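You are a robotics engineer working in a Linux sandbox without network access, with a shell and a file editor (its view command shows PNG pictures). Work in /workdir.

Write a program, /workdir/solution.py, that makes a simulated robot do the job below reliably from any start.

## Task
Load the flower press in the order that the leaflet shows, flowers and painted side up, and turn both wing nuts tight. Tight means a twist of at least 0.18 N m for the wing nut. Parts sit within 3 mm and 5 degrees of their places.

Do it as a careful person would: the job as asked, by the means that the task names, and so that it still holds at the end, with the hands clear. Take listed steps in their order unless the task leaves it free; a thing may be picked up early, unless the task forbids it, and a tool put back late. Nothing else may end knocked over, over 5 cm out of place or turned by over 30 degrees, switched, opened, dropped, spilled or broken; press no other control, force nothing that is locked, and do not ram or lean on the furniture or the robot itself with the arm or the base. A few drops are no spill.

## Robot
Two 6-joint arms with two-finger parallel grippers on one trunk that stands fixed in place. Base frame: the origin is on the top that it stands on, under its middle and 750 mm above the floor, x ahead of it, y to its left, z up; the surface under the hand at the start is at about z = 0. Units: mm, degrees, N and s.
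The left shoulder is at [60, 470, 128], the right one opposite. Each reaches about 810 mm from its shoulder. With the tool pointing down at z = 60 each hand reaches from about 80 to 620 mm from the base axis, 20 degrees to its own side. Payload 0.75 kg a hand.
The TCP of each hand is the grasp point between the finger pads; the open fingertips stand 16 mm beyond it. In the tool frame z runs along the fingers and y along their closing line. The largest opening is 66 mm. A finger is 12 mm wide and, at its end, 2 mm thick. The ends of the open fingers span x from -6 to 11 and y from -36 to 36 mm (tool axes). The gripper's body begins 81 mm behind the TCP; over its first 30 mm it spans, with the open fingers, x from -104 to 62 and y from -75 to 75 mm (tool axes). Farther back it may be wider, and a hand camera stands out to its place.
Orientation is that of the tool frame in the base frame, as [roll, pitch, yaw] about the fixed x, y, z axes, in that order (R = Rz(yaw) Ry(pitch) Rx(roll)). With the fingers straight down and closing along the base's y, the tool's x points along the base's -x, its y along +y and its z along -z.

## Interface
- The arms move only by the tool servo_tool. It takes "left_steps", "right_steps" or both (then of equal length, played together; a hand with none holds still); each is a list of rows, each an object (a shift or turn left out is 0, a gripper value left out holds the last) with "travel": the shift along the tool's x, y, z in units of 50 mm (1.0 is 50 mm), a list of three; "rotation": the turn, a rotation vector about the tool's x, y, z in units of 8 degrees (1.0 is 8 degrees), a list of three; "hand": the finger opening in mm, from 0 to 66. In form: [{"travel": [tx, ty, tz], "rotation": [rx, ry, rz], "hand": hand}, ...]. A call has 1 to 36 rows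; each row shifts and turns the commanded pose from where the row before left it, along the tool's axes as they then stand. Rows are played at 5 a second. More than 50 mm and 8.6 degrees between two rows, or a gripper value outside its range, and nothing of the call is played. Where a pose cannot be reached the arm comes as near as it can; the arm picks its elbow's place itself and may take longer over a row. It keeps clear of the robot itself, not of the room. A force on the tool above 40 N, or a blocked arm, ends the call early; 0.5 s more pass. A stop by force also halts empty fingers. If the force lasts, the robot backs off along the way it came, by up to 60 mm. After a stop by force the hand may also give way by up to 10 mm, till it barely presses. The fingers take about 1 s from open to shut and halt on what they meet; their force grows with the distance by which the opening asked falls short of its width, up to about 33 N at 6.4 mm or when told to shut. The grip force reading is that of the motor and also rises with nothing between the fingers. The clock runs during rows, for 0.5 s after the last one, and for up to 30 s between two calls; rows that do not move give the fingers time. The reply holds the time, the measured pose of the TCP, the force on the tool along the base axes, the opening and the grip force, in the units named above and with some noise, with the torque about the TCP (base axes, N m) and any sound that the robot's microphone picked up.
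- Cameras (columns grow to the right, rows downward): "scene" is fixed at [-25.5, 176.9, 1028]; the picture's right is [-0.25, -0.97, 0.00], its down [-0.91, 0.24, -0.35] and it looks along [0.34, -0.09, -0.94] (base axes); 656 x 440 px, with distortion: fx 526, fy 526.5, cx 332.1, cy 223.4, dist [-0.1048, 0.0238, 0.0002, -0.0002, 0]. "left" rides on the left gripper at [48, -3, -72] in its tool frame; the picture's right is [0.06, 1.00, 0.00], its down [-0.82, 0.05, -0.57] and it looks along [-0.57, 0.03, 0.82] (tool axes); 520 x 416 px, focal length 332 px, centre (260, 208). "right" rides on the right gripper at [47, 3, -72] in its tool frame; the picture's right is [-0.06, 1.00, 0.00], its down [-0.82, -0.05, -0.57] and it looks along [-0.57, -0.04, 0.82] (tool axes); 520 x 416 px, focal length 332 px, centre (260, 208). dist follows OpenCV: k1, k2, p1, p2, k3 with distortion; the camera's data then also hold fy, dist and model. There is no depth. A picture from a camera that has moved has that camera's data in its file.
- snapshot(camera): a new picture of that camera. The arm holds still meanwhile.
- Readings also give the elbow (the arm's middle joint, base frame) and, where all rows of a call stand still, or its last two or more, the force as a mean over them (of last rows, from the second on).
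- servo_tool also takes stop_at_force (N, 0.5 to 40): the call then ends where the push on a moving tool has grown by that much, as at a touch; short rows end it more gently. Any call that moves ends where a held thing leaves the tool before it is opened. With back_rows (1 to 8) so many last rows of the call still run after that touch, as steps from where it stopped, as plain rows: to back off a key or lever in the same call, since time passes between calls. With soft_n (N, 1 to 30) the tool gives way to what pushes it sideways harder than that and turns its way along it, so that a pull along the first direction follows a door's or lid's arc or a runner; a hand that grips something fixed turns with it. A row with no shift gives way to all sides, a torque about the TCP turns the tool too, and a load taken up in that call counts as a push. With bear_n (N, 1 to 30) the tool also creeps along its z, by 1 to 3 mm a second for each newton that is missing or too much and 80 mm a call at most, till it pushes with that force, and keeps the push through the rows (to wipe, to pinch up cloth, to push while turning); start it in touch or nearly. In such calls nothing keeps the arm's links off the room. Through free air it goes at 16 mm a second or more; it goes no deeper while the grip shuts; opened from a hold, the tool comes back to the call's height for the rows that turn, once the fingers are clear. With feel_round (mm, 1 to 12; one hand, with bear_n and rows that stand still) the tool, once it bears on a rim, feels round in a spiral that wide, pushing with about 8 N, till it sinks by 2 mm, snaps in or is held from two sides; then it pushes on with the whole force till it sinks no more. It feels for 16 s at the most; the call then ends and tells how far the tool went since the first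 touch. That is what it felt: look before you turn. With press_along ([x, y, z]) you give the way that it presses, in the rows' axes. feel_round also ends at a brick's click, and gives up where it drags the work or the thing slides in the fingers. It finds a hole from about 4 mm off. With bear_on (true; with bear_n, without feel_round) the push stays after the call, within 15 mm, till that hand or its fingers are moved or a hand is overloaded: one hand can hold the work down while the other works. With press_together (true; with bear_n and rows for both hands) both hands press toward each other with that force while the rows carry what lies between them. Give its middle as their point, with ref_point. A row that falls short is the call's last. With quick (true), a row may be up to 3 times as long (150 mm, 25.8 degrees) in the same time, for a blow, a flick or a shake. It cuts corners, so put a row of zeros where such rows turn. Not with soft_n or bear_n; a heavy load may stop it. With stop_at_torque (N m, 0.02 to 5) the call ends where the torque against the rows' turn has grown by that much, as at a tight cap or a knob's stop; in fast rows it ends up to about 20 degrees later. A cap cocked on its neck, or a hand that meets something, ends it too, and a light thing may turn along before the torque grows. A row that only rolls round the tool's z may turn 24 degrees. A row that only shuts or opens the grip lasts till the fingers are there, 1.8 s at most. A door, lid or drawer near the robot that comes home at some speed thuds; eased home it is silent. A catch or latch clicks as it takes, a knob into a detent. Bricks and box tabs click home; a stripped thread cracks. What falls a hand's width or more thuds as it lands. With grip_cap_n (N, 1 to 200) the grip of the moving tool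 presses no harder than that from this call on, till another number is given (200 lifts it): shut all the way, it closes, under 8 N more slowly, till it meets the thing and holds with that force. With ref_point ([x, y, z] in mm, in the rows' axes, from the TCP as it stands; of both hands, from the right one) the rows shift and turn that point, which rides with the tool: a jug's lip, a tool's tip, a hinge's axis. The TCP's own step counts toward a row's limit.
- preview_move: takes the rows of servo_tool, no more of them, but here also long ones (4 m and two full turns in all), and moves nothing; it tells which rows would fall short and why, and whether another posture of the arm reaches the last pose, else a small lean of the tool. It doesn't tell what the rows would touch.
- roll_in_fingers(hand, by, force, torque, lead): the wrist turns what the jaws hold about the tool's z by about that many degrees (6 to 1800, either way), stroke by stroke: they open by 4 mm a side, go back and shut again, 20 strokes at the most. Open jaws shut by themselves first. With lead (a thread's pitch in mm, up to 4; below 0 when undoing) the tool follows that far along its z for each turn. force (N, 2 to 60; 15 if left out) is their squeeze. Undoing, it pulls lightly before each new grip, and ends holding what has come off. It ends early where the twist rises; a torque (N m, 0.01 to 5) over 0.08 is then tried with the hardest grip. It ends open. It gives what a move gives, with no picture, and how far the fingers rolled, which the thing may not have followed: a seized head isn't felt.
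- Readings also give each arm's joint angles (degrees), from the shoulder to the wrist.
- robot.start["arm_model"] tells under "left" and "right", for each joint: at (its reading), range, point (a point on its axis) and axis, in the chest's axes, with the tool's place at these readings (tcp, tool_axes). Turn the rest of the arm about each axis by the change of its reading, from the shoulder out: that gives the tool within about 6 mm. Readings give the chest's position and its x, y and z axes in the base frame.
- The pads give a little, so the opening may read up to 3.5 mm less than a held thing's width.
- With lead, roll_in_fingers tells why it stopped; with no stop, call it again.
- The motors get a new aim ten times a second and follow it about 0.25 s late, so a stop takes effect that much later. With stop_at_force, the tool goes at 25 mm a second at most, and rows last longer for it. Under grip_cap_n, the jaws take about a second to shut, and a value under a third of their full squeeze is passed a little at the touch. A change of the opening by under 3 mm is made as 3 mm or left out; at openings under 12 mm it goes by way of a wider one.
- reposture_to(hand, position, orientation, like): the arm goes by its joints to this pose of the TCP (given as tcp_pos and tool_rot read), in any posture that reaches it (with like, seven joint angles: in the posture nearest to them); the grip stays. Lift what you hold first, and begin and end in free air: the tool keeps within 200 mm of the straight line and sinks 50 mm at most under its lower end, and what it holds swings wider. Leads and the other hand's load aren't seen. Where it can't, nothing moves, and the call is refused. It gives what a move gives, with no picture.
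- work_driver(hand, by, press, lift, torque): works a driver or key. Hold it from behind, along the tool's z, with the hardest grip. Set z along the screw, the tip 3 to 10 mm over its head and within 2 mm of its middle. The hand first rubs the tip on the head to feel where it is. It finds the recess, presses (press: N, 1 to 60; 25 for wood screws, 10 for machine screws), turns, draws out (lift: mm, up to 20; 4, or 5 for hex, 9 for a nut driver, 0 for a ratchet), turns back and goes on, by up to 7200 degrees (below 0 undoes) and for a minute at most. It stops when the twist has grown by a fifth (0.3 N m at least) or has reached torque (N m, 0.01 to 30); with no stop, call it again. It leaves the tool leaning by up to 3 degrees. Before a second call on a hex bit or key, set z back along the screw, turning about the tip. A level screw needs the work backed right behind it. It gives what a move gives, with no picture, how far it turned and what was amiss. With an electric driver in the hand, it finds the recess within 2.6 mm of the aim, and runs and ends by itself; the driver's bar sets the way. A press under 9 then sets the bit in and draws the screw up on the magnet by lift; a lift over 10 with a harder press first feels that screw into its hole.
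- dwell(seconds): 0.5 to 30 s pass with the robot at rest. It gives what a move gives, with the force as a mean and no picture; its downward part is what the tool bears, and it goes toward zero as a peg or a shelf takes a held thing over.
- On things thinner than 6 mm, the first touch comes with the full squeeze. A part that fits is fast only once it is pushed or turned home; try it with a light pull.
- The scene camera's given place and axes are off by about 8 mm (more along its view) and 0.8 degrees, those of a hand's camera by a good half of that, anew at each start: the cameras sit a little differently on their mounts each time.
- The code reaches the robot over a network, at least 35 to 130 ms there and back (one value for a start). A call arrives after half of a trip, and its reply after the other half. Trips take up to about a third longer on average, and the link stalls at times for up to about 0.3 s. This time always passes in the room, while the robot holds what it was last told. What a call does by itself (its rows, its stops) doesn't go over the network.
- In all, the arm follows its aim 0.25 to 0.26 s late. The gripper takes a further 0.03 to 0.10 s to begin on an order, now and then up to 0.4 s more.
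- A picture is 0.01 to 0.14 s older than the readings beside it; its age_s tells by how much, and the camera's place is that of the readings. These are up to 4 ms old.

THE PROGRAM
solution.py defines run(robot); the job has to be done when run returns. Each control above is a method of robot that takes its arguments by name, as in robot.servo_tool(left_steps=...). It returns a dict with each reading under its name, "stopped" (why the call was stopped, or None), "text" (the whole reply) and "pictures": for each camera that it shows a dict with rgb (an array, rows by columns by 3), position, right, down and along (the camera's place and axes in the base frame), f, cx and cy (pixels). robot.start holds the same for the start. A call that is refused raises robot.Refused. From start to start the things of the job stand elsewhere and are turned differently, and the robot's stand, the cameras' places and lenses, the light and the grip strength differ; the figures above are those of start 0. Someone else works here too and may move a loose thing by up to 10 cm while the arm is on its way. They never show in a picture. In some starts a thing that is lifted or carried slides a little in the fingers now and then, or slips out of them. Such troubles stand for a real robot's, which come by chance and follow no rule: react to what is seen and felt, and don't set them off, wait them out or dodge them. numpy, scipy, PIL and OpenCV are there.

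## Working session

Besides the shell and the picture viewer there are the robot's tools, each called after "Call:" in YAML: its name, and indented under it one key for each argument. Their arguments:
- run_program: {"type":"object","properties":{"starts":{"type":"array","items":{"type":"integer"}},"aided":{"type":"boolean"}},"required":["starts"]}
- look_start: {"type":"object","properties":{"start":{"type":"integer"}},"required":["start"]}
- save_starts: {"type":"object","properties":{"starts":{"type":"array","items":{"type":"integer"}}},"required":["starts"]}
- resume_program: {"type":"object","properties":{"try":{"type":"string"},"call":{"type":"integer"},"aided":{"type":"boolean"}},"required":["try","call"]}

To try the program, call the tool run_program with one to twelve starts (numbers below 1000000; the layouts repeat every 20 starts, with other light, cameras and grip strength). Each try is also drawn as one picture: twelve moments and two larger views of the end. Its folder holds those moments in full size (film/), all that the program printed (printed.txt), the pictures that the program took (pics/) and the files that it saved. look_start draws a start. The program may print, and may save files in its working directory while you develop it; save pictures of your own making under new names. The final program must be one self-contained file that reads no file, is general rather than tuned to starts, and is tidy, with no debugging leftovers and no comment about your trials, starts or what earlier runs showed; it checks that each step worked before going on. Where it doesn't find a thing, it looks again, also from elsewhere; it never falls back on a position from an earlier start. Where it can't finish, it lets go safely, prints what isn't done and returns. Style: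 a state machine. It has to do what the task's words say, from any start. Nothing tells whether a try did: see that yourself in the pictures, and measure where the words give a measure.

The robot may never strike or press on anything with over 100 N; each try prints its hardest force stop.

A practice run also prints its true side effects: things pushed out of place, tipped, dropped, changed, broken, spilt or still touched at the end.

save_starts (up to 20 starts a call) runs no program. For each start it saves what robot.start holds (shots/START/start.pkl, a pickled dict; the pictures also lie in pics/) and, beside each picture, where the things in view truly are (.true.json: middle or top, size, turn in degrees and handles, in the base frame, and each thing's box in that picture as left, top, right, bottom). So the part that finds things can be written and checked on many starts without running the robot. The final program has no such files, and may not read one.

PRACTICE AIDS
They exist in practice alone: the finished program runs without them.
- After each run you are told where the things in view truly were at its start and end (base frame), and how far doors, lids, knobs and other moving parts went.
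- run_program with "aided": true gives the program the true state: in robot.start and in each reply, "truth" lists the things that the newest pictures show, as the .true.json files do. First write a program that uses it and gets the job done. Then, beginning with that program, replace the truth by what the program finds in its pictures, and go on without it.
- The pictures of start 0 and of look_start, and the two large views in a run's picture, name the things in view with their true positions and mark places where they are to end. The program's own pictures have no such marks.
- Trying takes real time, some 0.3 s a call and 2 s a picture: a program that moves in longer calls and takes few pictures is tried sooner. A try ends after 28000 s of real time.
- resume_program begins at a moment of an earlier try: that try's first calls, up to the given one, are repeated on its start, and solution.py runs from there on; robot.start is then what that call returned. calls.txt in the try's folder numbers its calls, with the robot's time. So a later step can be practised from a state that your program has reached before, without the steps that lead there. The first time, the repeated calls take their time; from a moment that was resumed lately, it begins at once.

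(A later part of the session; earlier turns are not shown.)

```bash
cd /workdir && sed -n 95,280p src/b_view.py
```

```text
def behind_box(eye, points, low, high):
    """Which points a box hides from the eye."""
    ray = points - eye + 1e-9
    a, b = (np.asarray(low) - eye) / ray, (np.asarray(high) - eye) / ray
    enter, leave = np.minimum(a, b).max(1), np.maximum(a, b).min(1)
    return (enter < leave) & (enter < 1) & (leave > 0)


def base_outline(stack, covered=(0.0, 0.0)):
    """The base under plates of this height; covered tells how far other parts reach up each bolt beyond that."""
    def outline(eye):
        parts, top = [slab_outline(eye, BASE_LENGTH, BASE_WIDTH, BASE_SIDE)], BOLT_TOP - BASE_TOP
        for x, extra in zip((HOLE_X, -HOLE_X), covered):
            low = stack + extra + 4
            if low < top - 3:
                parts.append(rod_outline(eye, X * x, BOLT_R, low, top - 2, max(4, int((top - low) / 3))))
                parts.append(circle_outline(np.array([x, 0, top - 0.4]), BOLT_R - 0.1, 24, eye, -1))
        points, normals, tangents = join(*parts)
        half = np.array([PLATE_LENGTH / 2 + 3, PLATE_WIDTH / 2 + 3, 0])
        keep = ~behind_box(eye, points, -half, half + Z * (stack + 1)) | (stack == 0)
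        return points[keep], normals[keep], tangents[keep]
    return outline


def finger_outline(opening):
    def outline(eye):
        parts = []
        for s in (1, -1):
            corners = (FINGER + Y * opening / 2) * [1, s, 1]
            for a, b, count, normal in ((0, 1, 14, X), (2, 3, 10, -Y * s), (3, 4, 16, -Y * s)):
                along = np.linspace(0.1, 0.9, count)[:, None]
                parts.append((corners[a] + along * (corners[b] - corners[a]), np.tile(normal, (count, 1)),
                              np.tile(unit(corners[b] - corners[a]), (count, 1))))
        return join(*parts)
    return outline


# ---------------------------------------------------------------- pictures

# Colours as log(red / green) and log(blue / green) against the table, with how far they may stray.
COLOURS = {
    "tan": (0.135, -0.23, 0.085, 0.125), "tray": (-0.2, -0.16, 0.11, 0.11), "pink": (0.1, 0.04, 0.06, 0.06),
    "blue": (-0.16, 0.12, 0.1, 0.075), "teal": (-0.75, 0.04, 0.5, 0.13), "purple": (0.14, 0.33, 0.16, 0.22),
    "plain": (0.0, 0.0, 0.055, 0.065), "brass": (0.28, -1.2, 0.3, 0.72), "steel": (0.0, 0.06, 0.08, 0.12),
}


class Fit:
    """An outline laid onto a picture: its pose, how well the edges agree, and how firmly they fix the pose."""

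    def __init__(self, pose, share=0.0, count=0, firmness=None):
        self.pose, self.share, self.count, self.firmness = pose, share, count, firmness

    def good(self, share=0.62, count=40):
        return self.share >= share and self.count >= count


def fit_outline(sights, outline, pose, spread, reaches=(6, 4, 3, 2, 2), prior=None):
    """Refines a pose on the edges of one or more views; it stays within about spread of the prior.

    Each sight is a view and the transform that takes the pose into that view's camera frame.
    """
    prior = pose if prior is None else prior
    x, spread = untwist(inv(prior) @ pose), np.asarray(spread, float)
    for reach in reaches:
        traces, found = [], []
        for view, into in sights:
            points, pixels, across = view.trace(outline, into @ prior @ twist(x))
            if len(points) < 10:
                return Fit(prior)
            offset, strength = view.edges(pixels, across, reach)
            traces.append((view, into @ prior, points, pixels + offset[:, None] * across, across))
            found = np.r_[found, strength > 1.0]

        def misses(x):
            return np.concatenate([((view.project(apply(start @ twist(x), points)) - targets) * across).sum(1)
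                                   for view, start, points, targets, across in traces])

        for _ in range(3):
            weight = found / (1 + (misses(x) / (0.3 * reach)) ** 2) / max(0.7, reach / 4)
            x, normal = gauss_newton(lambda x: np.r_[weight * misses(x), x / spread], x, 1)
    agree = found * (np.abs(misses(x)) < 0.45 * max(2, reaches[-1]))
    return Fit(prior @ twist(x), agree.mean(), agree.sum(), normal - np.diag(spread ** -2.0))


def triangulate(views, outline, pose, spread, reaches):
    """Refines a pose in the base frame on several views at once."""
    return fit_outline([(view, inv(view.camera)) for view in views], outline, pose, spread, reaches)


class View:
    """One picture from a hand's camera, evened out in brightness and colour."""

    def __init__(self, arm, picture, opening):
        self.arm, self.opening = arm, opening
        self.f = picture["f"]
        self.centre = np.array([picture["cx"], picture["cy"]]) - 0.5
        self.q = arm.chain.inverse(camera_pose(picture) @ inv(arm.nominal_mount), arm.q)
        self.raw = picture["rgb"]
        self.height, self.width = self.raw.shape[:2]
        self.develop()

    def develop(self):
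        self.free = self.free_of_fingers()
        rgb = self.raw.astype(np.float32) + 1
        clipped = np.clip((rgb.min(2, keepdims=True) - 235) / 20, 0, 1)
        rgb = rgb / (self.arm.white * (1 - clipped) + clipped).astype(np.float32)
        self.rgb = rgb / np.float32(np.percentile(rgb.max(2)[self.free], 80) / 0.82)
        lab = cv2.cvtColor(np.clip(self.rgb / 1.15, 0, 1), cv2.COLOR_RGB2Lab) * np.float32([0.65, 1.1, 1.1])
        self.lab = cv2.GaussianBlur(lab, (0, 0), 0.7)
        smooth = cv2.GaussianBlur(self.rgb, (0, 0), 0.9) + 0.01
        self.red, self.blue = np.log(smooth[..., 0] / smooth[..., 1]), np.log(smooth[..., 2] / smooth[..., 1])
        self.bright = smooth.max(2)

    @property
    def tool(self):
        return self.arm.true_pose(self.q)

    @property
    def camera(self):
        return self.tool @ self.arm.mount

    def project(self, points):
        """Pixels of points given in the camera's frame."""
        return points[..., :2] / np.maximum(points[..., 2:], 1.0) * self.f + self.centre

    def pixels(self, points):
        """Pixels of points given in the base frame."""
        return self.project(apply(inv(self.camera), points))

    def on_level(self, pixels, z):
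        """Where the rays through these pixels meet the height z."""
        camera = self.camera
        offsets = (np.asarray(pixels, float) - self.centre) / self.f
        rays = np.concatenate([offsets, np.ones_like(offsets[..., :1])], -1) @ camera[:3, :3].T
        return camera[:3, 3] + rays * ((z - camera[2, 3]) / np.minimum(rays[..., 2:], -1e-3))

    def free_of_fingers(self):
        mask = np.zeros((self.height, self.width), np.uint8)
        for s in (1, -1):
            root = FINGER[3] + 1.9 * (FINGER[4] - FINGER[3])
            corners = np.vstack([FINGER[0] + Y * 70, FINGER, root, root + Y * 70]) + Y * self.opening / 2
            pixels = self.project(apply(inv(self.arm.mount), corners * [1, s, 1]))
            cv2.fillPoly(mask, [np.round(pixels).astype(np.int32)], 1)
        return cv2.dilate(mask, np.ones((7, 7), np.uint8)) == 0

    def sees(self, pixels, border=3):
        col, row = np.round(pixels[..., 0]).astype(int), np.round(pixels[..., 1]).astype(int)
        inside = (col >= border) & (col < self.width - border) & (row >= border) & (row < self.height - border)
        return inside & self.free[np.clip(row, 0, self.height - 1), np.clip(col, 0, self.width - 1)]

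    def colour(self, name):
        red, blue, red_range, blue_range = COLOURS[name]
        near = ((self.red - red) / red_range) ** 2 + ((self.blue - blue) / blue_range) ** 2 < 1
        return near & (self.bright > (0.15 if name == "brass" else 0.3)) & self.free

    @staticmethod
    def sample(image, pixels):
        pixels = pixels.astype(np.float32)
        return cv2.remap(image, pixels[..., 0], pixels[..., 1], cv2.INTER_LINEAR, borderMode=cv2.BORDER_REPLICATE)

    def trace(self, outline, pose):
        """The visible points of an outline at this pose in the camera's frame, their pixels and their normals."""
        points, normals, tangents = outline(inv(pose)[:3, 3])
        seen = apply(pose, points)
        pixels = self.project(seen)
        across = unit((self.project(apply(pose, points + 0.1 * tangents)) - pixels)[:, ::-1] * [1, -1])
        across *= np.sign(((self.project(apply(pose, points + 0.1 * normals)) - pixels) * across).sum(1))[:, None]
        keep = self.sees(pixels) & (seen[:, 2] > 20)
        return points[keep], pixels[keep], across[keep]

    def edges(self, pixels, across, reach):
        """How far the likeliest edge lies along each normal, and its strength."""
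        steps = np.arange(-reach - 1, reach + 1.01, 0.5)
        along = across[:, ::-1] * [1, -1]
        line = pixels[:, None] + steps[:, None] * across[:, None]
        profile = sum(self.sample(self.lab, line + k * along[:, None]) for k in (-1, 0, 1)) / 3
        slope = np.linalg.norm(profile[:, 2:] - profile[:, :-2], axis=2)
        steps, inner = steps[2:-2], slope[:, 1:-1]
        peaks = (inner >= slope[:, 2:]) & (inner >= slope[:, :-2]) & self.sees(line[:, 2:-2], 1)
        score = peaks * inner * np.exp(-0.5 * (steps / reach) ** 2)
        rows, best = np.arange(len(pixels)), score.argmax(1)
        a, b, c = slope[rows, best], slope[rows, best + 1], slope[rows, best + 2]
        return steps[best] + np.clip(0.25 * (a - c) / np.minimum(a - 2 * b + c, -1e-6), -0.5, 0.5), score.max(1)
```

```bash
cd /workdir && cat src/c_arm.py src/d_hand.py
```

```text
# ---------------------------------------------------------------- arms

class Link:
    """The robot, and its latest readings."""

    def __init__(self, robot):
        self.robot, self.reply, self.leaflet = robot, robot.start, None

    def servo(self, **arguments):
        self.reply = self.robot.servo_tool(**arguments)
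        return self.reply["stopped"]

    def clear(self, points, margin):
        """Whether all these points keep this far from the leaflet."""
        if self.leaflet is None:
            return True
        x, y, z = np.atleast_2d(apply(inv(self.leaflet), points)).T
        behind = x > z * np.tan(np.radians(LEAFLET_LEAN)) - margin
        return not (behind & (abs(y) < LEAFLET_WIDTH / 2 + margin) & (z < LEAFLET_HEIGHT + margin)).any()

    def picture(self, side):
        return self.robot.snapshot(camera=side)["pictures"][side]


class Arm:
    """One arm with its camera. It takes true poses and keeps track of the pose last commanded."""

    # The errors: six joint offsets, the sag of shoulder and elbow, the camera's shift and turn on its mount.
    ERROR_SPREAD = np.array([0.7, 1.0, 1.0, 3.0, 3.0, 3.0, 0.5, 0.5, 4.0, 4.0, 8.0, 0.4, 0.4, 0.4])

    def __init__(self, link, side):
        start = link.robot.start
        self.link, self.side, self.sign = link, side, 1 if side == "left" else -1
        self.chain, self.other = Chain(start, side), None
        self.aim, self.adrift = self.chain.tool.copy(), False
        self.q = self.chain.home.copy()
        self.nominal_mount = inv(self.chain.tool) @ camera_pose(start["pictures"][side])
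        self.errors, self.doubt = np.zeros(14), 15.0
        self.white = np.ones(3, np.float32)
        self.finger_fit, self.sightings = None, []

    # Where the arm is

    @property
    def mount(self):
        return self.nominal_mount @ twist(self.errors[8:])

    def joint_errors(self, q):
        _, _, points = self.chain.forward(q)
        reach = np.linalg.norm(points[4, :2] - points[[1, 2], :2], axis=1)
        return self.errors[:6] + np.r_[0, self.errors[6:8] * (reach - 330) / 330, 0, 0, 0]

    def true_pose(self, q):
        return self.chain.pose(q + self.joint_errors(q))

    def solve(self, pose, near=None):
        """The joint readings at which the tool truly has this pose; None if out of reach."""
        q = self.chain.inverse(pose, near)
        return None if q is None else q - self.joint_errors(q - self.errors[:6])

    def reaches(self, pose, margin=3.0):
        return self.link.clear(apply(pose, HAND_POINTS), 12) and self.chain.margin(self.solve(pose)) > margin

    @property
    def pose(self):
        return self.true_pose(self.q)

    @property
    def opening(self):
        return self.link.reply[self.side + "_gripper_width"]

    def outward(self, position):
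        """The heading from the shoulder to a place: the wrist's roll is at its middle there."""
        way = np.asarray(position)[:2] - self.chain.shoulder[:2]
        return np.degrees(np.arctan2(way[1], way[0]))

    @property
    def command(self):
        """The joint readings last commanded."""
        return self.chain.inverse(self.aim, self.q) - BAND_MIDDLE

    # Moving

    def rows(self, poses, step, swing):
        rows = []
        for pose in poses:
            way, about = pose[:3, 3] - self.aim[:3, 3], rotvec(inv(self.aim) @ pose)
            count = int(max(1, np.ceil(np.linalg.norm(way) / step), np.ceil(np.linalg.norm(about) / swing)))
            for _ in range(count):
                travel = self.aim[:3, :3].T @ way / count
                rows.append({"travel": (travel / 50).tolist(), "rotation": (about / count / 8).tolist()})
                self.aim = self.aim @ frame(rot(about / count), travel)
        return rows

    def play(self, rows, **options):
        """Plays rows; returns why they were stopped, or None."""
        stopped = None
        while rows and not stopped:
            stopped = self.link.servo(**{self.side + "_steps": rows[:36]}, **options)
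            rows = rows[36:]
        for arm in (self, self.other):
            read = read_pose(self.link.reply, arm.side)
            arm.q = arm.chain.inverse(read, np.array(self.link.reply[arm.side + "_joint angles"])[Chain.MOVING])
            if stopped:
                arm.aim, arm.adrift = read, True
        if stopped:
            self.aim = self.chain.pose(self.q + BAND_MIDDLE)
        return stopped

    def follow(self, joints, step=48.0, swing=8.4, rest=0, hand=None, **options):
        """Commands these joint readings in turn, each allowing for the middle of the friction band."""
        rows = self.rows([self.chain.pose(q + BAND_MIDDLE) for q in joints], step, swing) + [{} for _ in range(rest)]
        if hand is not None:
            rows[0]["hand"] = hand
        return self.play(rows, **options)

    def line(self, start, pose, step):
        """Joint readings along a straight line from the readings start to a true pose."""
        goal = self.solve(pose)
        if self.chain.margin(goal) < 0:
            raise Trouble(f"the {self.side} hand cannot reach {np.round(pose[:3, 3])}")
        a, b = self.chain.pose(start), self.chain.pose(goal)
        count = int(max(1, np.ceil(np.linalg.norm(b[:3, 3] - a[:3, 3]) / step), np.ceil(np.abs(goal - start).max() / 9),
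                        np.ceil(np.linalg.norm(rotvec(inv(a) @ b)) / 7.5)))
        path = []
        for t in np.arange(1, count + 1) / count:
            between = start + t * (goal - start)
            q = self.chain.inverse(frame(self.chain.pose(between)[:3, :3], a[:3, 3] + t * (b - a)[:3, 3]), between)
            path.append(between if self.chain.margin(q) < 0 else q)
        return path

    def path(self, poses, step):
        path = [self.q]
        for pose in poses:
            path += self.line(path[-1], pose, step)
        return path[1:]

    def move(self, *poses, step=35.0, **options):
        return self.follow(self.path(poses, step), **options)

    def raised(self, pose, height):
        """A pose lifted to this height, and drawn toward the shoulder as far as the reach requires."""
        pose = shift(z=height - pose[2, 3]) @ pose
        inward = unit((self.chain.shoulder - pose[:3, 3]) * [1, 1, 0])
        return next((shift(*inward * way) @ pose for way in range(0, 120, 8)
                     if self.reaches(shift(*inward * way) @ pose)), pose)

    def travel(self, pose, height=TRAVEL_Z, **options):
        """Goes to a pose by way of a height that clears the bolts, and round the leaflet."""
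        ways = [self.raised(end, height) for end in (self.pose, pose) if end[2, 3] < height - 15]
        if not all(self.link.clear(apply(self.true_pose(q), HAND_POINTS), 10) for q in self.path(ways + [pose], 35)):
            start, end = (self.raised(end, max(height, end[2, 3])) for end in (self.pose, pose))
            ways = [start, *(shift(min(0, 410 - way[0, 3])) @ way for way in (start, end)), end]
        if self.move(*ways, pose, **options):
            raise Trouble(f"the {self.side} arm was stopped on its way")
        if self.adrift and pose[2, 3] > 95:
            self.anchor()

    @staticmethod
    def shaking(q, count=12):
        """A dying quiver of all joints, which leaves each near the middle of its friction band."""
        return [q + size * BAND for size in np.linspace(3.2, 1.0, count) * (-1) ** np.arange(count)] + [q]

    def hover(self, pose, within, lever=0.0, rounds=4):
        """Shakes the arm to rest at a pose in free air; returns the joint command that holds it there.

        It goes on till the miss, in the tool's axes, is small against within (x, y, z); a degree of yaw counts
        as lever millimetres.
        """
        goal, bias = self.solve(pose), np.zeros(6)
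        path = self.line(self.q, pose, 20.0)
        for count in range(1, rounds + 1):
            command = goal + bias
            if self.follow(path + self.shaking(command), rest=1):
                raise Trouble(f"the {self.side} arm was stopped while lining up")
            miss = untwist(inv(pose) @ self.pose)
            if np.linalg.norm(miss[:3] / within) + lever * abs(miss[5]) / within[1] < 1:
                break
            path, bias = [], bias + (goal - self.q) / count
        return command

    def down(self, q):
        """The turn of the shoulder alone that lowers the tool by a millimetre; the other joints stay put in it."""
        return -SHOULDER / self.chain.jacobian(q)[1][2, 1]

    def sink(self, command, way, quiver=0.0, rows=12):
        """Lowers the tool by the shoulder from where this command holds it; returns the new command.

        A quiver of the other joints lets a held part find its way sideways.
        """
        end = command + SHOULDER * (self.q + BAND - command) + way * self.down(self.q)
        path = [command + t * (end - command) + quiver * (t > 0.3) * (-1) ** i * BAND * (1 - SHOULDER)
                for i, t in enumerate(np.arange(1, rows + 1) / rows)]
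        self.follow(path + [end])
        return end

    def rise(self, command, way):
        """Lifts the tool by the shoulder alone."""
        end = command + SHOULDER * (self.q - BAND - command) - way * self.down(self.q)
        self.follow([command + t * (end - command) for t in (0.25, 0.5, 0.75, 1.0)], rest=1)

    def touch_down(self, pose, rise, within):
        """Lines up this far above a pose and lowers the tool into it; returns how far it stays above."""
        goal = self.solve(pose)
        command = self.hover(self.true_pose(goal - rise * self.down(goal)), within)
        for more in (0.0, 2.0, 4.0):
            left = (self.pose - pose)[2, 3]
            if left > 0.7:
                command = self.sink(command, min(left + more, rise + 6), rows=2 + int(left / 4))
        return (self.pose - pose)[2, 3]

    def anchor(self):
        """Makes the commanded pose known again after a call that was stopped."""
        read = self.chain.pose(self.q)
        angles = [np.arctan2(read[2, 1], read[2, 2]), -np.arcsin(read[2, 0]), np.arctan2(read[1, 0], read[0, 0])]
        try:
            self.link.reply = self.link.robot.reposture_to(
                hand=self.side, position=read[:3, 3].tolist(), orientation=np.degrees(angles).tolist(),
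                like=self.link.reply[self.side + "_joint angles"])
            self.aim, self.adrift = read, False
        except self.link.robot.Refused:
            pass

    def roll(self, angle, step=22.5):
        """Rows that turn the tool about its own axis; a positive angle does a nut up."""
        count = int(np.ceil(abs(angle) / step))
        self.aim = self.aim @ turn(Z, angle)
        return [{"rotation": [0, 0, angle / count / 8]} for _ in range(count)]

    def grip(self, opening, force=200):
        self.play([{"hand": float(opening)}, {}, {}], grip_cap_n=force)
        return self.opening

    # Seeing

    def look(self):
        return View(self, self.link.picture(self.side), self.opening)

    def gaze(self, spot, yaw, distance, pitch=25.0, lead=0.2):
        """The tool pose from which the camera sees a spot, lead (radians) above the picture's middle."""
        pose = pointing_down((0, 0, 0), yaw, pitch)
        return shift(*(np.asarray(spot) - apply(pose @ self.mount, unit(Z - lead * Y) * distance))) @ pose

    def measure_fingers(self, view):
        """Finds the camera's place on its mount, and its white, from open fingers over the bare table."""
        grey = cv2.GaussianBlur(view.raw.max(2).astype(np.float32), (0, 0), 1.0)
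        light = np.percentile(grey, 75)
        view.free = np.ones_like(view.free)
        view.lab = np.dstack([np.minimum(grey / light, 0.7) * 60, 0 * grey, 0 * grey]).astype(np.float32)
        outline, best = finger_outline(view.opening), (-np.inf, None)
        grid = np.arange(-13, 13.1, 0.7)
        offsets = np.array([(x, y, 0) for x in grid for y in grid])
        for depth in range(-26, 27, 2):
            pose = shift(z=depth) @ inv(self.nominal_mount)
            points, _, across = view.trace(outline, pose)
            tried = view.project(apply(pose, points) + offsets[:, None])
            rise = view.sample(view.lab, tried + 3 * across) - view.sample(view.lab, tried - 3 * across)
            score = rise[..., 0].sum(1)
            best = max(best, (score.max(), shift(*offsets[score.argmax()]) @ pose), key=lambda entry: entry[0])
        fit = view.fit(outline, best[1], [9, 9, 9, 0.4, 0.4, 0.4])
        if not fit.good(0.7):
            return False
        self.finger_fit = fit
        self.errors[8:] = untwist(inv(self.nominal_mount) @ inv(fit.pose))
        pixels = view.raw[view.free_of_fingers() & (grey > 0.75 * light)].astype(np.float32) + 1
        ratios = pixels / pixels[:, 1:2]
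        plain = (abs(np.log(ratios[:, 0])) < 0.13) & (abs(np.log(ratios[:, 2])) < 0.14)
        unclipped = plain & (pixels.max(1) < 254)
        self.white = np.median(ratios[unclipped if unclipped.sum() > 3000 else plain], 0)
        return True

    def note(self, view, name, z, fit):
        """Keeps a sighting of a thing that lies level at height z, for calibrate()."""
        slack = np.linalg.inv(fit.firmness + 1e-4 * np.eye(6)) + np.diag([0.15] * 3 + [0.05] * 3) ** 2
        self.sightings.append((view.q, name, z, fit.seen, np.linalg.cholesky(np.linalg.inv(slack)).T))

    def calibrate(self):
        """Fits the arm's errors to all sightings; returns the things' poses and the typical misfit."""
        places = {}
        for q, name, z, seen, _ in self.sightings:
            pose = self.true_pose(q) @ self.mount @ seen
            places.setdefault(name, flat(*pose[:2, 3], z, heading(pose)))
        names = list(places)
        finger_weight = np.linalg.cholesky(np.linalg.inv(
            np.linalg.inv(self.finger_fit.firmness + 1e-4 * np.eye(6)) + np.diag([0.4] * 3 + [0.3] * 3) ** 2)).T

        def placed(x):
            return {name: places[name] @ flat(*x[14 + 3 * i:16 + 3 * i], 0, x[16 + 3 * i]) for i, name in enumerate(names)}

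        def misfits(x):
            self.errors, poses, cameras, out = x[:14], placed(x), {}, []
            mount = self.mount
            for q, name, _, seen, weight in self.sightings:
                if id(q) not in cameras:
                    cameras[id(q)] = self.true_pose(q) @ mount
                error = untwist(inv(cameras[id(q)] @ seen) @ poses[name])
                if abs(error[5]) > 90 or np.abs(error[3:]).max() > 90:
                    error = untwist(inv(cameras[id(q)] @ seen) @ poses[name] @ turn(Z, 180))
                out.append(weight @ error)
            return np.array(out)

        def residuals(x):
            body = (misfits(x) * trust[:, None]).ravel()
            fingers = finger_weight @ untwist(inv(self.finger_fit.pose) @ inv(self.mount))
            return np.r_[body, fingers, (x[:14] - usual) / self.ERROR_SPREAD, x[14:] / 100]

        usual = np.r_[self.errors[0], np.zeros(13)]
        x, trust = np.r_[self.errors, np.zeros(3 * len(names))], np.ones(len(self.sightings))
        for _ in range(5):
            x, _ = gauss_newton(residuals, x, 1)
            sizes = np.linalg.norm(misfits(x), axis=1)
            trust = 1 / np.sqrt(1 + (sizes / max(4.0, 1.5 * np.median(sizes))) ** 2)
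        return placed(x), np.median(sizes)



# ---------------------------------------------------------------- what a hand knows

class Hand(Arm):
    """An arm, what it holds, and the poses of the plates as its own camera has found them."""

    def __init__(self, link, side, kinds):
        super().__init__(link, side)
        self.kinds, self.things = kinds, {}
        self.hearsay, self.taken_from = np.eye(4), None

    def stand_by(self):
        """Goes to the pose beside the work place from which this hand watches while the other one works."""
        pose = pointing_down((WORK_X, self.sign * 205, 200), -self.sign * 90)
        if np.abs(untwist(inv(pose) @ self.pose)).max() > 15:
            self.travel(pose, hand=OPEN, rest=2)

    def take(self, name, width, force=200):
        """Closes the fingers on a thing of this width."""
        if abs(self.grip(0, force) - width + 1.5) > 3.5:
            raise Trouble(f"the {name} was missed")
        self.taken_from = self.pose

    def let_go(self, opening):
        self.taken_from = None
        self.grip(opening)

    def back_out(self, height=TRAVEL_Z):
        """Draws the hand back along its fingers up to this height."""
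        pose = self.pose
        for way in np.arange(min(120.0, (pose[2, 3] - height) / min(pose[2, 2], -0.5)), 8, -12):
            if self.chain.margin(self.solve(pose @ shift(z=-way))) > 0:
                self.move(pose @ shift(z=-way), step=20)
                return

    def empty(self):
        """Puts what the hand holds back where it came from, and lifts the hand clear."""
        place, self.taken_from = self.taken_from, None
        if place is not None and self.opening > 5:
            self.back_out()
            self.travel(shift(z=25) @ place)
            self.touch_down(place, 15, (2, 2, 5))
        self.grip(min(OPEN, self.opening + 16) if self.opening > 1.5 else 0)
        self.back_out()

    def find_fingers(self):
        for x, y in ((150, 170), (110, 200), (130, 140), (180, 120)):
            self.travel(pointing_down((x, self.sign * y, 130), 0, 20), hand=OPEN, rest=2)
            if self.measure_fingers(self.look()):
                return
        raise Trouble(f"the {self.side} camera does not see its fingers")

    def view_from(self, spot, yaw, distance, pitch=20.0, lean=0.0):
        """Looks at a spot, more aslant than asked if the reach requires it; None if even that fails."""
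        spot = np.asarray(spot, float)
        for less in range(0, 41, 5):
            pose = self.gaze(spot, yaw, distance, pitch - less)
            pose = shift(*spot) @ turn(rot(Z * yaw) @ X, lean) @ shift(*-spot) @ pose
            if self.reaches(pose, 8):
                self.travel(pose, hand=OPEN, rest=2)
                return self.look()
        return None

    def sweep(self, spots, distance=300.0, pitch=15.0):
        """Views of these spots, which are given for the left side, and then of the rest of this hand's side."""
        rest = ((330, 130), (200, 260), (470, 250), (470, 420), (230, 450), (350, 560), (420, 0), (200, 0))
        for x, y in (*spots, *rest):
            spot = (x, self.sign * y, 12)
            view = self.view_from(spot, self.outward(spot), distance, pitch)
            if view:
                yield view

    def take_stock(self, view, search):
        """Notes the plates on the tray in a view, and calibrates the arm on them."""
        if search:
            found = [(kind, fit) for kind in self.kinds for fit in view.plates(kind) if fit.pose[0, 3] < 520]
        else:
            found = [(kind, view.locate(plate_outline(kind), pose, 8, 4)) for (kind, _), pose in self.things.items()
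                     if view.share(view.free, pose, PLATE_LENGTH, PLATE_WIDTH)[1] > 0.6]
        for kind, fit in found:
            if fit.good(0.7, 50):
                name = next((name for name, pose in self.things.items() if name[0] == kind
                             and apart(pose, fit.pose) < 35), (kind, len(self.sightings)))
                self.note(view, name, RAIL_TOP + THICKNESS[kind], fit)
        if self.sightings:
            self.things = self.calibrate()[0]
            self.doubt = max(1.0, 15 / len({id(sighting[0]) for sighting in self.sightings}) ** 1.5)

    def survey(self):
        """Finds the plates on this hand's tray, and measures the arm's errors on them."""
        self.errors, self.doubt, self.sightings, self.things = np.zeros(14), 15.0, [], {}
        self.find_fingers()
        tray = np.array([340.0, self.sign * 275, 15])
        views = [(0, 340, 25, 0), (-60, 290, 20, 8), (60, 290, 20, -8), (120, 250, 5, 8), (0, 250, 0, 0), (-120, 250, 5, -8)]
        for count, (swing, distance, pitch, lean) in enumerate(views):
            view = self.view_from(tray, self.outward(tray) + swing, distance, pitch, lean)
            if view:
                self.take_stock(view, search=count < 3 or not self.things)
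        if not self.things:
            raise Trouble(f"the {self.side} hand finds no plates")

    def swivelled(self, angle):
        """The move that a turn of the whole arm about its first joint gives to all it has seen."""
        foot = self.chain.points[0]
        return shift(*foot) @ turn(self.chain.axes[0], angle) @ shift(*-foot)
```

```bash
cd /workdir && cat src/e_job.py src/f_plates.py
```

```text
# ---------------------------------------------------------------- the work

def trailing(base, end, targets, steps=12):
    """The ways (x, y, heading) that the base takes when one bolt is dragged straight to each of the targets."""
    lever = end * HOLE_X
    bolt = apply(base, X * lever)[:2]
    step, yaw, path = (targets - bolt) / steps, np.full(len(targets), np.radians(heading(base))), []
    for count in range(1, steps + 1):
        yaw = yaw + (np.cos(yaw) * step[:, 1] - np.sin(yaw) * step[:, 0]) * lever / (BASE_GYRATION ** 2 + lever ** 2)
        path.append(np.c_[bolt + count * step - lever * np.c_[np.cos(yaw), np.sin(yaw)], np.degrees(yaw)])


class Bench:
    """Both hands, the press, and the skills that the states are made of."""

    def __init__(self, robot):
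        self.link = Link(robot)
        self.left = Hand(self.link, "left", ["card"])
        self.right = Hand(self.link, "right", ["lavender", "fern", "daisy", "board"])
        self.hands = [self.left, self.right]
        self.left.other, self.right.other = self.right, self.left
        self.base = self.home = self.lane = None
        self.stack, self.covered = 0.0, [0.0, 0.0]
        self.glints, self.turned = [], {1: 0.0, -1: 0.0}

    def use(self, hand):
        """Clears the middle of the table for this hand."""
        hand.other.stand_by()
        return hand

    # The base

    def base_in(self, view, search=True):
        """Finds the base in a view and keeps its pose; returns the fit, or None."""
        outline, fit = base_outline(self.stack, self.covered), None
        if view and self.base is not None:
            fit = view.locate(outline, self.base, 10, 6)
        if view and not (fit and fit.good(0.66)):
            fit = view.base(self.stack, self.covered) if search else None
        if fit:
            self.base = levelled(fit.pose, BASE_TOP, 0.0 if self.base is None else heading(self.base))
        return fit

    def find_base(self, hand):
        self.use(hand)
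        spots = [(315, 0, 0), (315, -70, 30), (315, 70, -30), (230, 0, -50), (400, 0, 0)]
        for x, y, swing in ([] if self.base is None else [(*self.base[:2, 3], 0)]) + spots:
            if self.base_in(hand.view_from((x, y, 15), hand.outward((x, y)) + swing, 310)):
                return self.base
        raise Trouble("the base is not to be seen")

    def align_arms(self, seen):
        """Turns each arm's picture of the table about its first joint till both agree on the base."""
        def residuals(angles):
            a, b = (hand.swivelled(angle) @ pose for hand, angle, pose in zip(self.hands, angles, seen))
            return np.r_[(a - b)[:2, 3], wrap(heading(a) - heading(b), 180) / 0.3, angles / 2]

        for hand, angle, pose in zip(self.hands, gauss_newton(residuals, np.zeros(2), 2)[0], seen):
            hand.errors[0] += angle
            hand.things = {name: hand.swivelled(angle) @ place for name, place in hand.things.items()}
            self.base = levelled(hand.swivelled(angle) @ pose, BASE_TOP, heading(self.base))

    def plan_drag(self):
        """The hand, the bolt and the base's way that bring it nearest to the work place, clear of the trays."""
        grid, plans = np.arange(-120, 121, 4.0), []
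        for hand, end in itertools.product(self.hands, (1, -1)):
            bolt, shoulder = apply(self.base, X * end * HOLE_X)[:2], hand.chain.shoulder[:2]
            if np.linalg.norm(bolt - shoulder) < 565:
                targets = bolt + np.array([(x, y) for x in grid for y in grid])
                path = trailing(self.base, end, targets[np.linalg.norm(targets - shoulder, axis=1) < 560])
                x, y, yaw = path.transpose(2, 0, 1)
                half = BASE_LENGTH / 2 * abs(np.sin(np.radians(yaw))) + BASE_WIDTH / 2 * abs(np.cos(np.radians(yaw)))
                over = np.maximum(y + half - self.lane[0], self.lane[1] - y + half).clip(0) + (WORK_X - 40 - x).clip(0)
                cost = ((x[-1] - WORK_X) ** 2 + y[-1] ** 2 + (1.7 * wrap(yaw[-1], 180)) ** 2
                        + (20 * (over - over[0].min()).clip(0).max(0)) ** 2 + 0.01 * np.linalg.norm(bolt - shoulder))
                plans.append((cost.min(), hand, end, path[:, cost.argmin()]))
        if not plans:
            raise Trouble("the base is out of reach")
        return min(plans, key=lambda plan: plan[0])[1:]

    def base_near(self, pose, distance, angle):
        return apart(self.base, pose) < distance and abs(wrap(heading(self.base) - heading(pose), 180)) < angle

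    def bolt(self, end, height=0.0):
        """The pose of the far (1) or the near (-1) bolt at this height over the base's top."""
        return levelled(self.base, BASE_TOP + height, 0) @ shift(end * HOLE_X)

    def drag_base(self):
        """Drags the base by a bolt toward the work place."""
        hand, end, path = self.plan_drag()
        self.use(hand)
        bolt = apply(self.base, [end * HOLE_X, 0, self.stack + TIP_Z + 6])
        grasp = pointing_down(bolt, hand.outward(bolt)) @ shift(-TIP_X)
        hand.travel(grasp, step=25, hand=40.0)
        if hand.grip(0) > 2:
            self.home = self.base if self.home is None else self.home
            hand.move(*(flat(x, y, BASE_TOP, yaw) @ inv(self.base) @ grasp for x, y, yaw in path), step=12)
            self.base = flat(*path[-1, :2], BASE_TOP, path[-1, 2])
        hand.grip(40)
        hand.travel(shift(z=TRAVEL_Z - hand.pose[2, 3]) @ hand.pose, hand=OPEN)
        self.find_base(hand)

    def slide_press(self, goal):
        """Takes the loaded press by its board, turns it and slides it to a pose."""
        hand = min(self.hands, key=lambda hand: max(apart(end, shift(*hand.chain.shoulder)) for end in (goal, self.base)))
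        self.find_base(hand)
        self.home = self.base if self.home is None else self.home
        swing, middle = wrap(heading(goal) - heading(self.base)), self.base[:3, 3]
        yaw = heading(levelled(self.base, 0, hand.outward(middle) - swing / 2))
        grasp = pointing_down(middle + Z * (self.stack - THICKNESS["board"] + 1 + TIP_Z), yaw) @ shift(-TIP_X)
        hand.travel(shift(z=50) @ grasp, hand=OPEN)
        hand.touch_down(grasp, 20, (4, 2, 5))
        if abs(hand.grip(0) - PLATE_WIDTH + 1.5) > 3.5:
            raise Trouble("the press was missed")
        held = inv(self.base) @ shift(z=3) @ grasp
        hand.move(self.base @ turn(Z, swing) @ held, goal @ held, step=12, rest=2)
        self.base = levelled(hand.pose @ inv(held), BASE_TOP, heading(goal))
        hand.grip(OPEN)
        hand.back_out()
        self.find_base(hand)

    def study_base(self):
        """Calibrates both arms on the base, and learns how to turn the watcher's sight of it into the worker's."""
        near, aside = {}, {}
        for hand in self.hands:
            self.use(hand)
            name, middle, yaw = ("base", len(hand.sightings)), self.base[:3, 3], wrap(heading(self.base), 180)
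            views = [hand.view_from(middle, yaw - hand.sign * swing, 240, 15) for swing in (180, 90)]
            for back in (100, 60):
                hand.travel(pointing_down((middle[0] - back, middle[1], TRAVEL_Z), yaw), rest=3)
                views.append(hand.look())
            hand.stand_by()
            views.append(hand.look())
            hand.doubt = 3.0
            fits = [self.base_in(view, search=False) for view in views]
            if not all(fits[2:]):
                raise Trouble("the base is not where it was")
            for view, fit in zip(views, fits):
                if fit:
                    hand.note(view, name, BASE_TOP, fit)
            hand.calibrate()
            hand.doubt = 1.0
            near[hand], aside[hand] = views[2:4], views[4]
        self.align_arms([self.sight(near[hand]) for hand in self.hands])
        for hand in self.hands:
            hand.hearsay = self.sight(near[hand]) @ inv(self.sight([aside[hand.other]]))

    def sight(self, views):
        """The base's pose as a mean over views that show it."""
        poses = [self.base for view in views if self.base_in(view, search=False)]
        if not poses:
            raise Trouble("the base is not where it was")
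        return flat(*np.mean([pose[:3, 3] for pose in poses], 0), heading(poses[0]) + np.mean(
            [wrap(heading(pose) - heading(poses[0])) for pose in poses]))

    def watch(self, hand):
        """The base's pose for a working hand, as the other hand sees it; its x axis points away from the robot."""
        return levelled(hand.hearsay @ self.sight([hand.other.look()]), BASE_TOP, 0)

    # Onto the bolts

    def thread(self, hand, kind, held, end=0):
        """Brings a held part down over the bolt at one end (1 or -1), or a plate over both (0)."""
        height = BOLT_TOP + THICKNESS[kind]
        holes = [0 * X] if end else [X * HOLE_X, -X * HOLE_X]
        spread = (0.7, 0.7, 4, 0.7, 3, 0.1) if end else (3, 0.7, 4, 0.5, 3, 0.7)
        hand.travel(self.bolt(end, height + 20 - BASE_TOP) @ inv(held), height=110, rest=2)
        for x, y in ((0, 0), (0, 0), (-1.2, 0), (1.2, 0), (0, 1), (0, -1), (-2.2, 0), (2.2, 0)):
            if hand.opening < 5:
                raise Trouble(f"the {kind} has slipped out")
            held = hand.look().held(kind, held, spread).pose
            about = rotvec(frame(UPSIDE_DOWN) @ held)
            level = frame(UPSIDE_DOWN @ rot(about * [0, 0.7 * (abs(about[1]) > 6), 1]), held[:3, 3])
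            on_tips = self.watch(hand) @ shift(end * HOLE_X + 0.5 + x, y, height - BASE_TOP) @ inv(level)
            command = hand.hover(shift(z=6) @ on_tips, (1.0, 1.0, 5), 0 if end else 1.2, rounds=6)
            self.hook("hover", hand, on_tips, held)
            command = hand.sink(command, (hand.pose - on_tips)[2, 3] + (7 if kind == "washer" else 11), quiver=1.3)
            spread = (2, 0.7, 4, 0.7, 12, 0.1) if end else spread
            fit = hand.look().held(kind, held, spread)
            sunk = height - apply(hand.pose @ fit.pose, holes)[:, 2]
            self.hook("end", hand, on_tips, sunk, fit)
            if sunk.min() > 3.5:
                return on_tips
            hand.rise(command, 20)
        raise Trouble(f"the {kind} does not go onto the bolts")

    def release(self, hand, on_tips, level, opening):
        """Lowers the fingertips along the bolts to this height, lets go and rises."""
        low = shift(z=level + TIP_Z - on_tips[2, 3]) @ on_tips
        hand.move(low, step=8)
        hand.let_go(opening)
        hand.move(shift(z=TRAVEL_Z - low[2, 3]) @ low, rest=2)

    def push_home(self, hand, kind, end):
        """Presses a part that hangs on the bolts down, with the fingertips astride the bolt or in the plate's middle."""
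        top = self.bolt(end, self.stack + self.covered[end < 0] * abs(end) + THICKNESS[kind] + 1 + TIP_Z)
        pose = pointing_down(top[:3, 3], heading(top)) @ shift(-TIP_X)
        above = shift(z=BOLT_TOP + 14 + TIP_Z - pose[2, 3]) @ pose
        hand.travel(above, hand=13.0)
        hand.hover(above, (1.5, 1.2, 4))
        hand.move(pose, step=5)
        hand.back_out()

    def in_place(self, hand, kind, end):
        """Whether a part is seen to lie on top of what the press holds so far."""
        for distance, swing in ((0, 0), (220, 0), (240, -60)):
            if end and distance:
                view = hand.view_from(self.bolt(end, 50)[:3, 3], swing * hand.sign, distance - 90, 25)
            else:
                view = hand.view_from(self.base[:3, 3], (swing - 30) * hand.sign, distance) if distance else hand.look()
            if view and end:
                if view.shows_ring(kind, self.bolt(end, self.stack + self.covered[end < 0] + THICKNESS[kind])):
                    return True
            elif view:
                pose = self.bolt(0, self.stack + THICKNESS[kind])
                fit = view.locate(plate_outline(kind), pose, 6, 2)
                self.hook("laid", hand, view, kind, fit, pose)
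                if fit.good(0.7, 50) and np.linalg.norm((fit.pose - pose)[:3, 3]) < 7 and view.plate_kind(fit.pose) == kind:
                    return True
        return False

    # Plates

    def loose_plates(self, hand, kind):
        """Rough poses of loose plates of this kind: first those seen before, then what a new search finds."""
        for name in sorted((name for name in hand.things if name[0] == kind), key=lambda name: hand.things[name][0, 3]):
            yield hand.things.pop(name)
        for view in hand.sweep([(340, 290)], 330):
            yield from (fit.pose for fit in view.plates(kind)
                        if apart(fit.pose, self.base) > 25 and self.link.clear(fit.pose[:3, 3], 0))

    def pick_plate(self, hand, kind):
        """Takes a plate by its long edges; returns its pose in the tool's frame, or None if the hand finds none."""
        for rough in self.loose_plates(hand, kind):
            rough = levelled(rough, rough[2, 3], hand.outward(rough[:3, 3]) - hand.sign * 70)
            view = hand.view_from(rough[:3, 3], heading(rough), 200)
            fit = view.locate(plate_outline(kind), rough, 8, 6) if view else Fit(None)
            self.hook("plate", hand, fit, rough, view, kind)
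            if not fit.good(0.7) or view.plate_kind(fit.pose) != kind:
                continue
            on_rails = fit.pose[2, 3] - THICKNESS[kind] > RAIL_TOP - 5
            plate = levelled(fit.pose, RAIL_TOP + THICKNESS[kind] if on_rails else fit.pose[2, 3], heading(rough))
            floor = TRAY_FLOOR if on_rails else max(-1.0, plate[2, 3] - THICKNESS[kind] - 2)
            grasp = pointing_down((*plate[:2, 3], floor + TIP_Z), heading(plate)) @ shift(-TIP_X)
            if not hand.reaches(shift(z=30) @ grasp):
                continue
            hand.move(shift(z=30) @ grasp, step=25, rest=1)
            fit = hand.look().locate(plate_outline(kind), plate)
            self.hook("close", hand, fit, plate)
            if not fit.good(0.55) or apart(fit.pose, plate) > 6:
                continue
            if on_rails:
                hand.hover(shift(z=1) @ grasp, (3, 2, 2), 1.0, rounds=3)
            else:
                hand.touch_down(grasp, 15, (3, 2, 5))
            held = inv(hand.pose) @ plate
            hand.take(kind, PLATE_WIDTH, 20)
            hand.move(hand.raised(grasp, TRAVEL_Z))
            return frame(UPSIDE_DOWN, held[:3, 3] * [1, 0, 1])
        return None

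    # Spacers and washers

    def find_ring(self, hand, kind):
        """The pose of a loose spacer or washer, measured from two sides, and a view of it from above."""
        for view in hand.sweep([(320, 410), (450, 400), (320, 280)], 270, 20):
            for rough in sorted(view.rings(kind, 15), key=lambda fit: -fit.share):
                spot = rough.pose[:3, 3]
                if not rough.good(0.55, 25) or min(apart(rough.pose, self.bolt(end)) for end in (1, -1)) < 40:
                    continue
                views = [hand.view_from(spot, hand.outward(spot), 170, pitch) for pitch in (-5, 20)]
                near = [fit.pose for fit in views[1].rings(kind, 15) if apart(fit.pose, rough.pose) < 12] if all(views) else []
                if near:
                    fit = triangulate(views, ring_outline(kind), shift(*near[0][:3, 3]), (5, 5, 5, 1, 1, 0.1), (9, 6, 4, 3, 3))
                    self.hook("ring", hand, fit, views, kind)
                    if fit.good(0.75, 70):
                        return shift(*fit.pose[:3, 3]), views[1]
        return None, None

    def pick_ring(self, hand, kind):
        """Takes a spacer or a washer; returns its pose in the tool's frame, or None if the hand finds none."""
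        ring, view = self.find_ring(hand, kind)
        if ring is None:
            return None
        radius, outward = RING_RADIUS[kind], hand.outward(ring[:3, 3])
        swing = min(range(-90, 91, 15), key=lambda swing: abs(swing) / 600
                    + view.clutter(shift(z=-5) @ ring @ turn(Z, outward + swing), radius + 2))
        floor = max(ring[2, 3] - (13 if kind == "spacer" else 11), -1.0)
        grasp = pointing_down((*ring[:2, 3], floor + TIP_Z), outward + swing) @ shift(-TIP_X)
        hand.travel(shift(z=30) @ grasp, height=70, step=25, hand=2 * radius + 16)
        hand.touch_down(grasp, 21, (1.5, 2, 5))
        held = inv(hand.pose) @ ring
        hand.take(kind, 2 * radius)
        self.hook("gripped", hand, swing, held, hand.opening)
        hand.move(shift(z=25) @ grasp, step=10)
        return frame(UPSIDE_DOWN, held[:3, 3] * [1, 0, 1])
```

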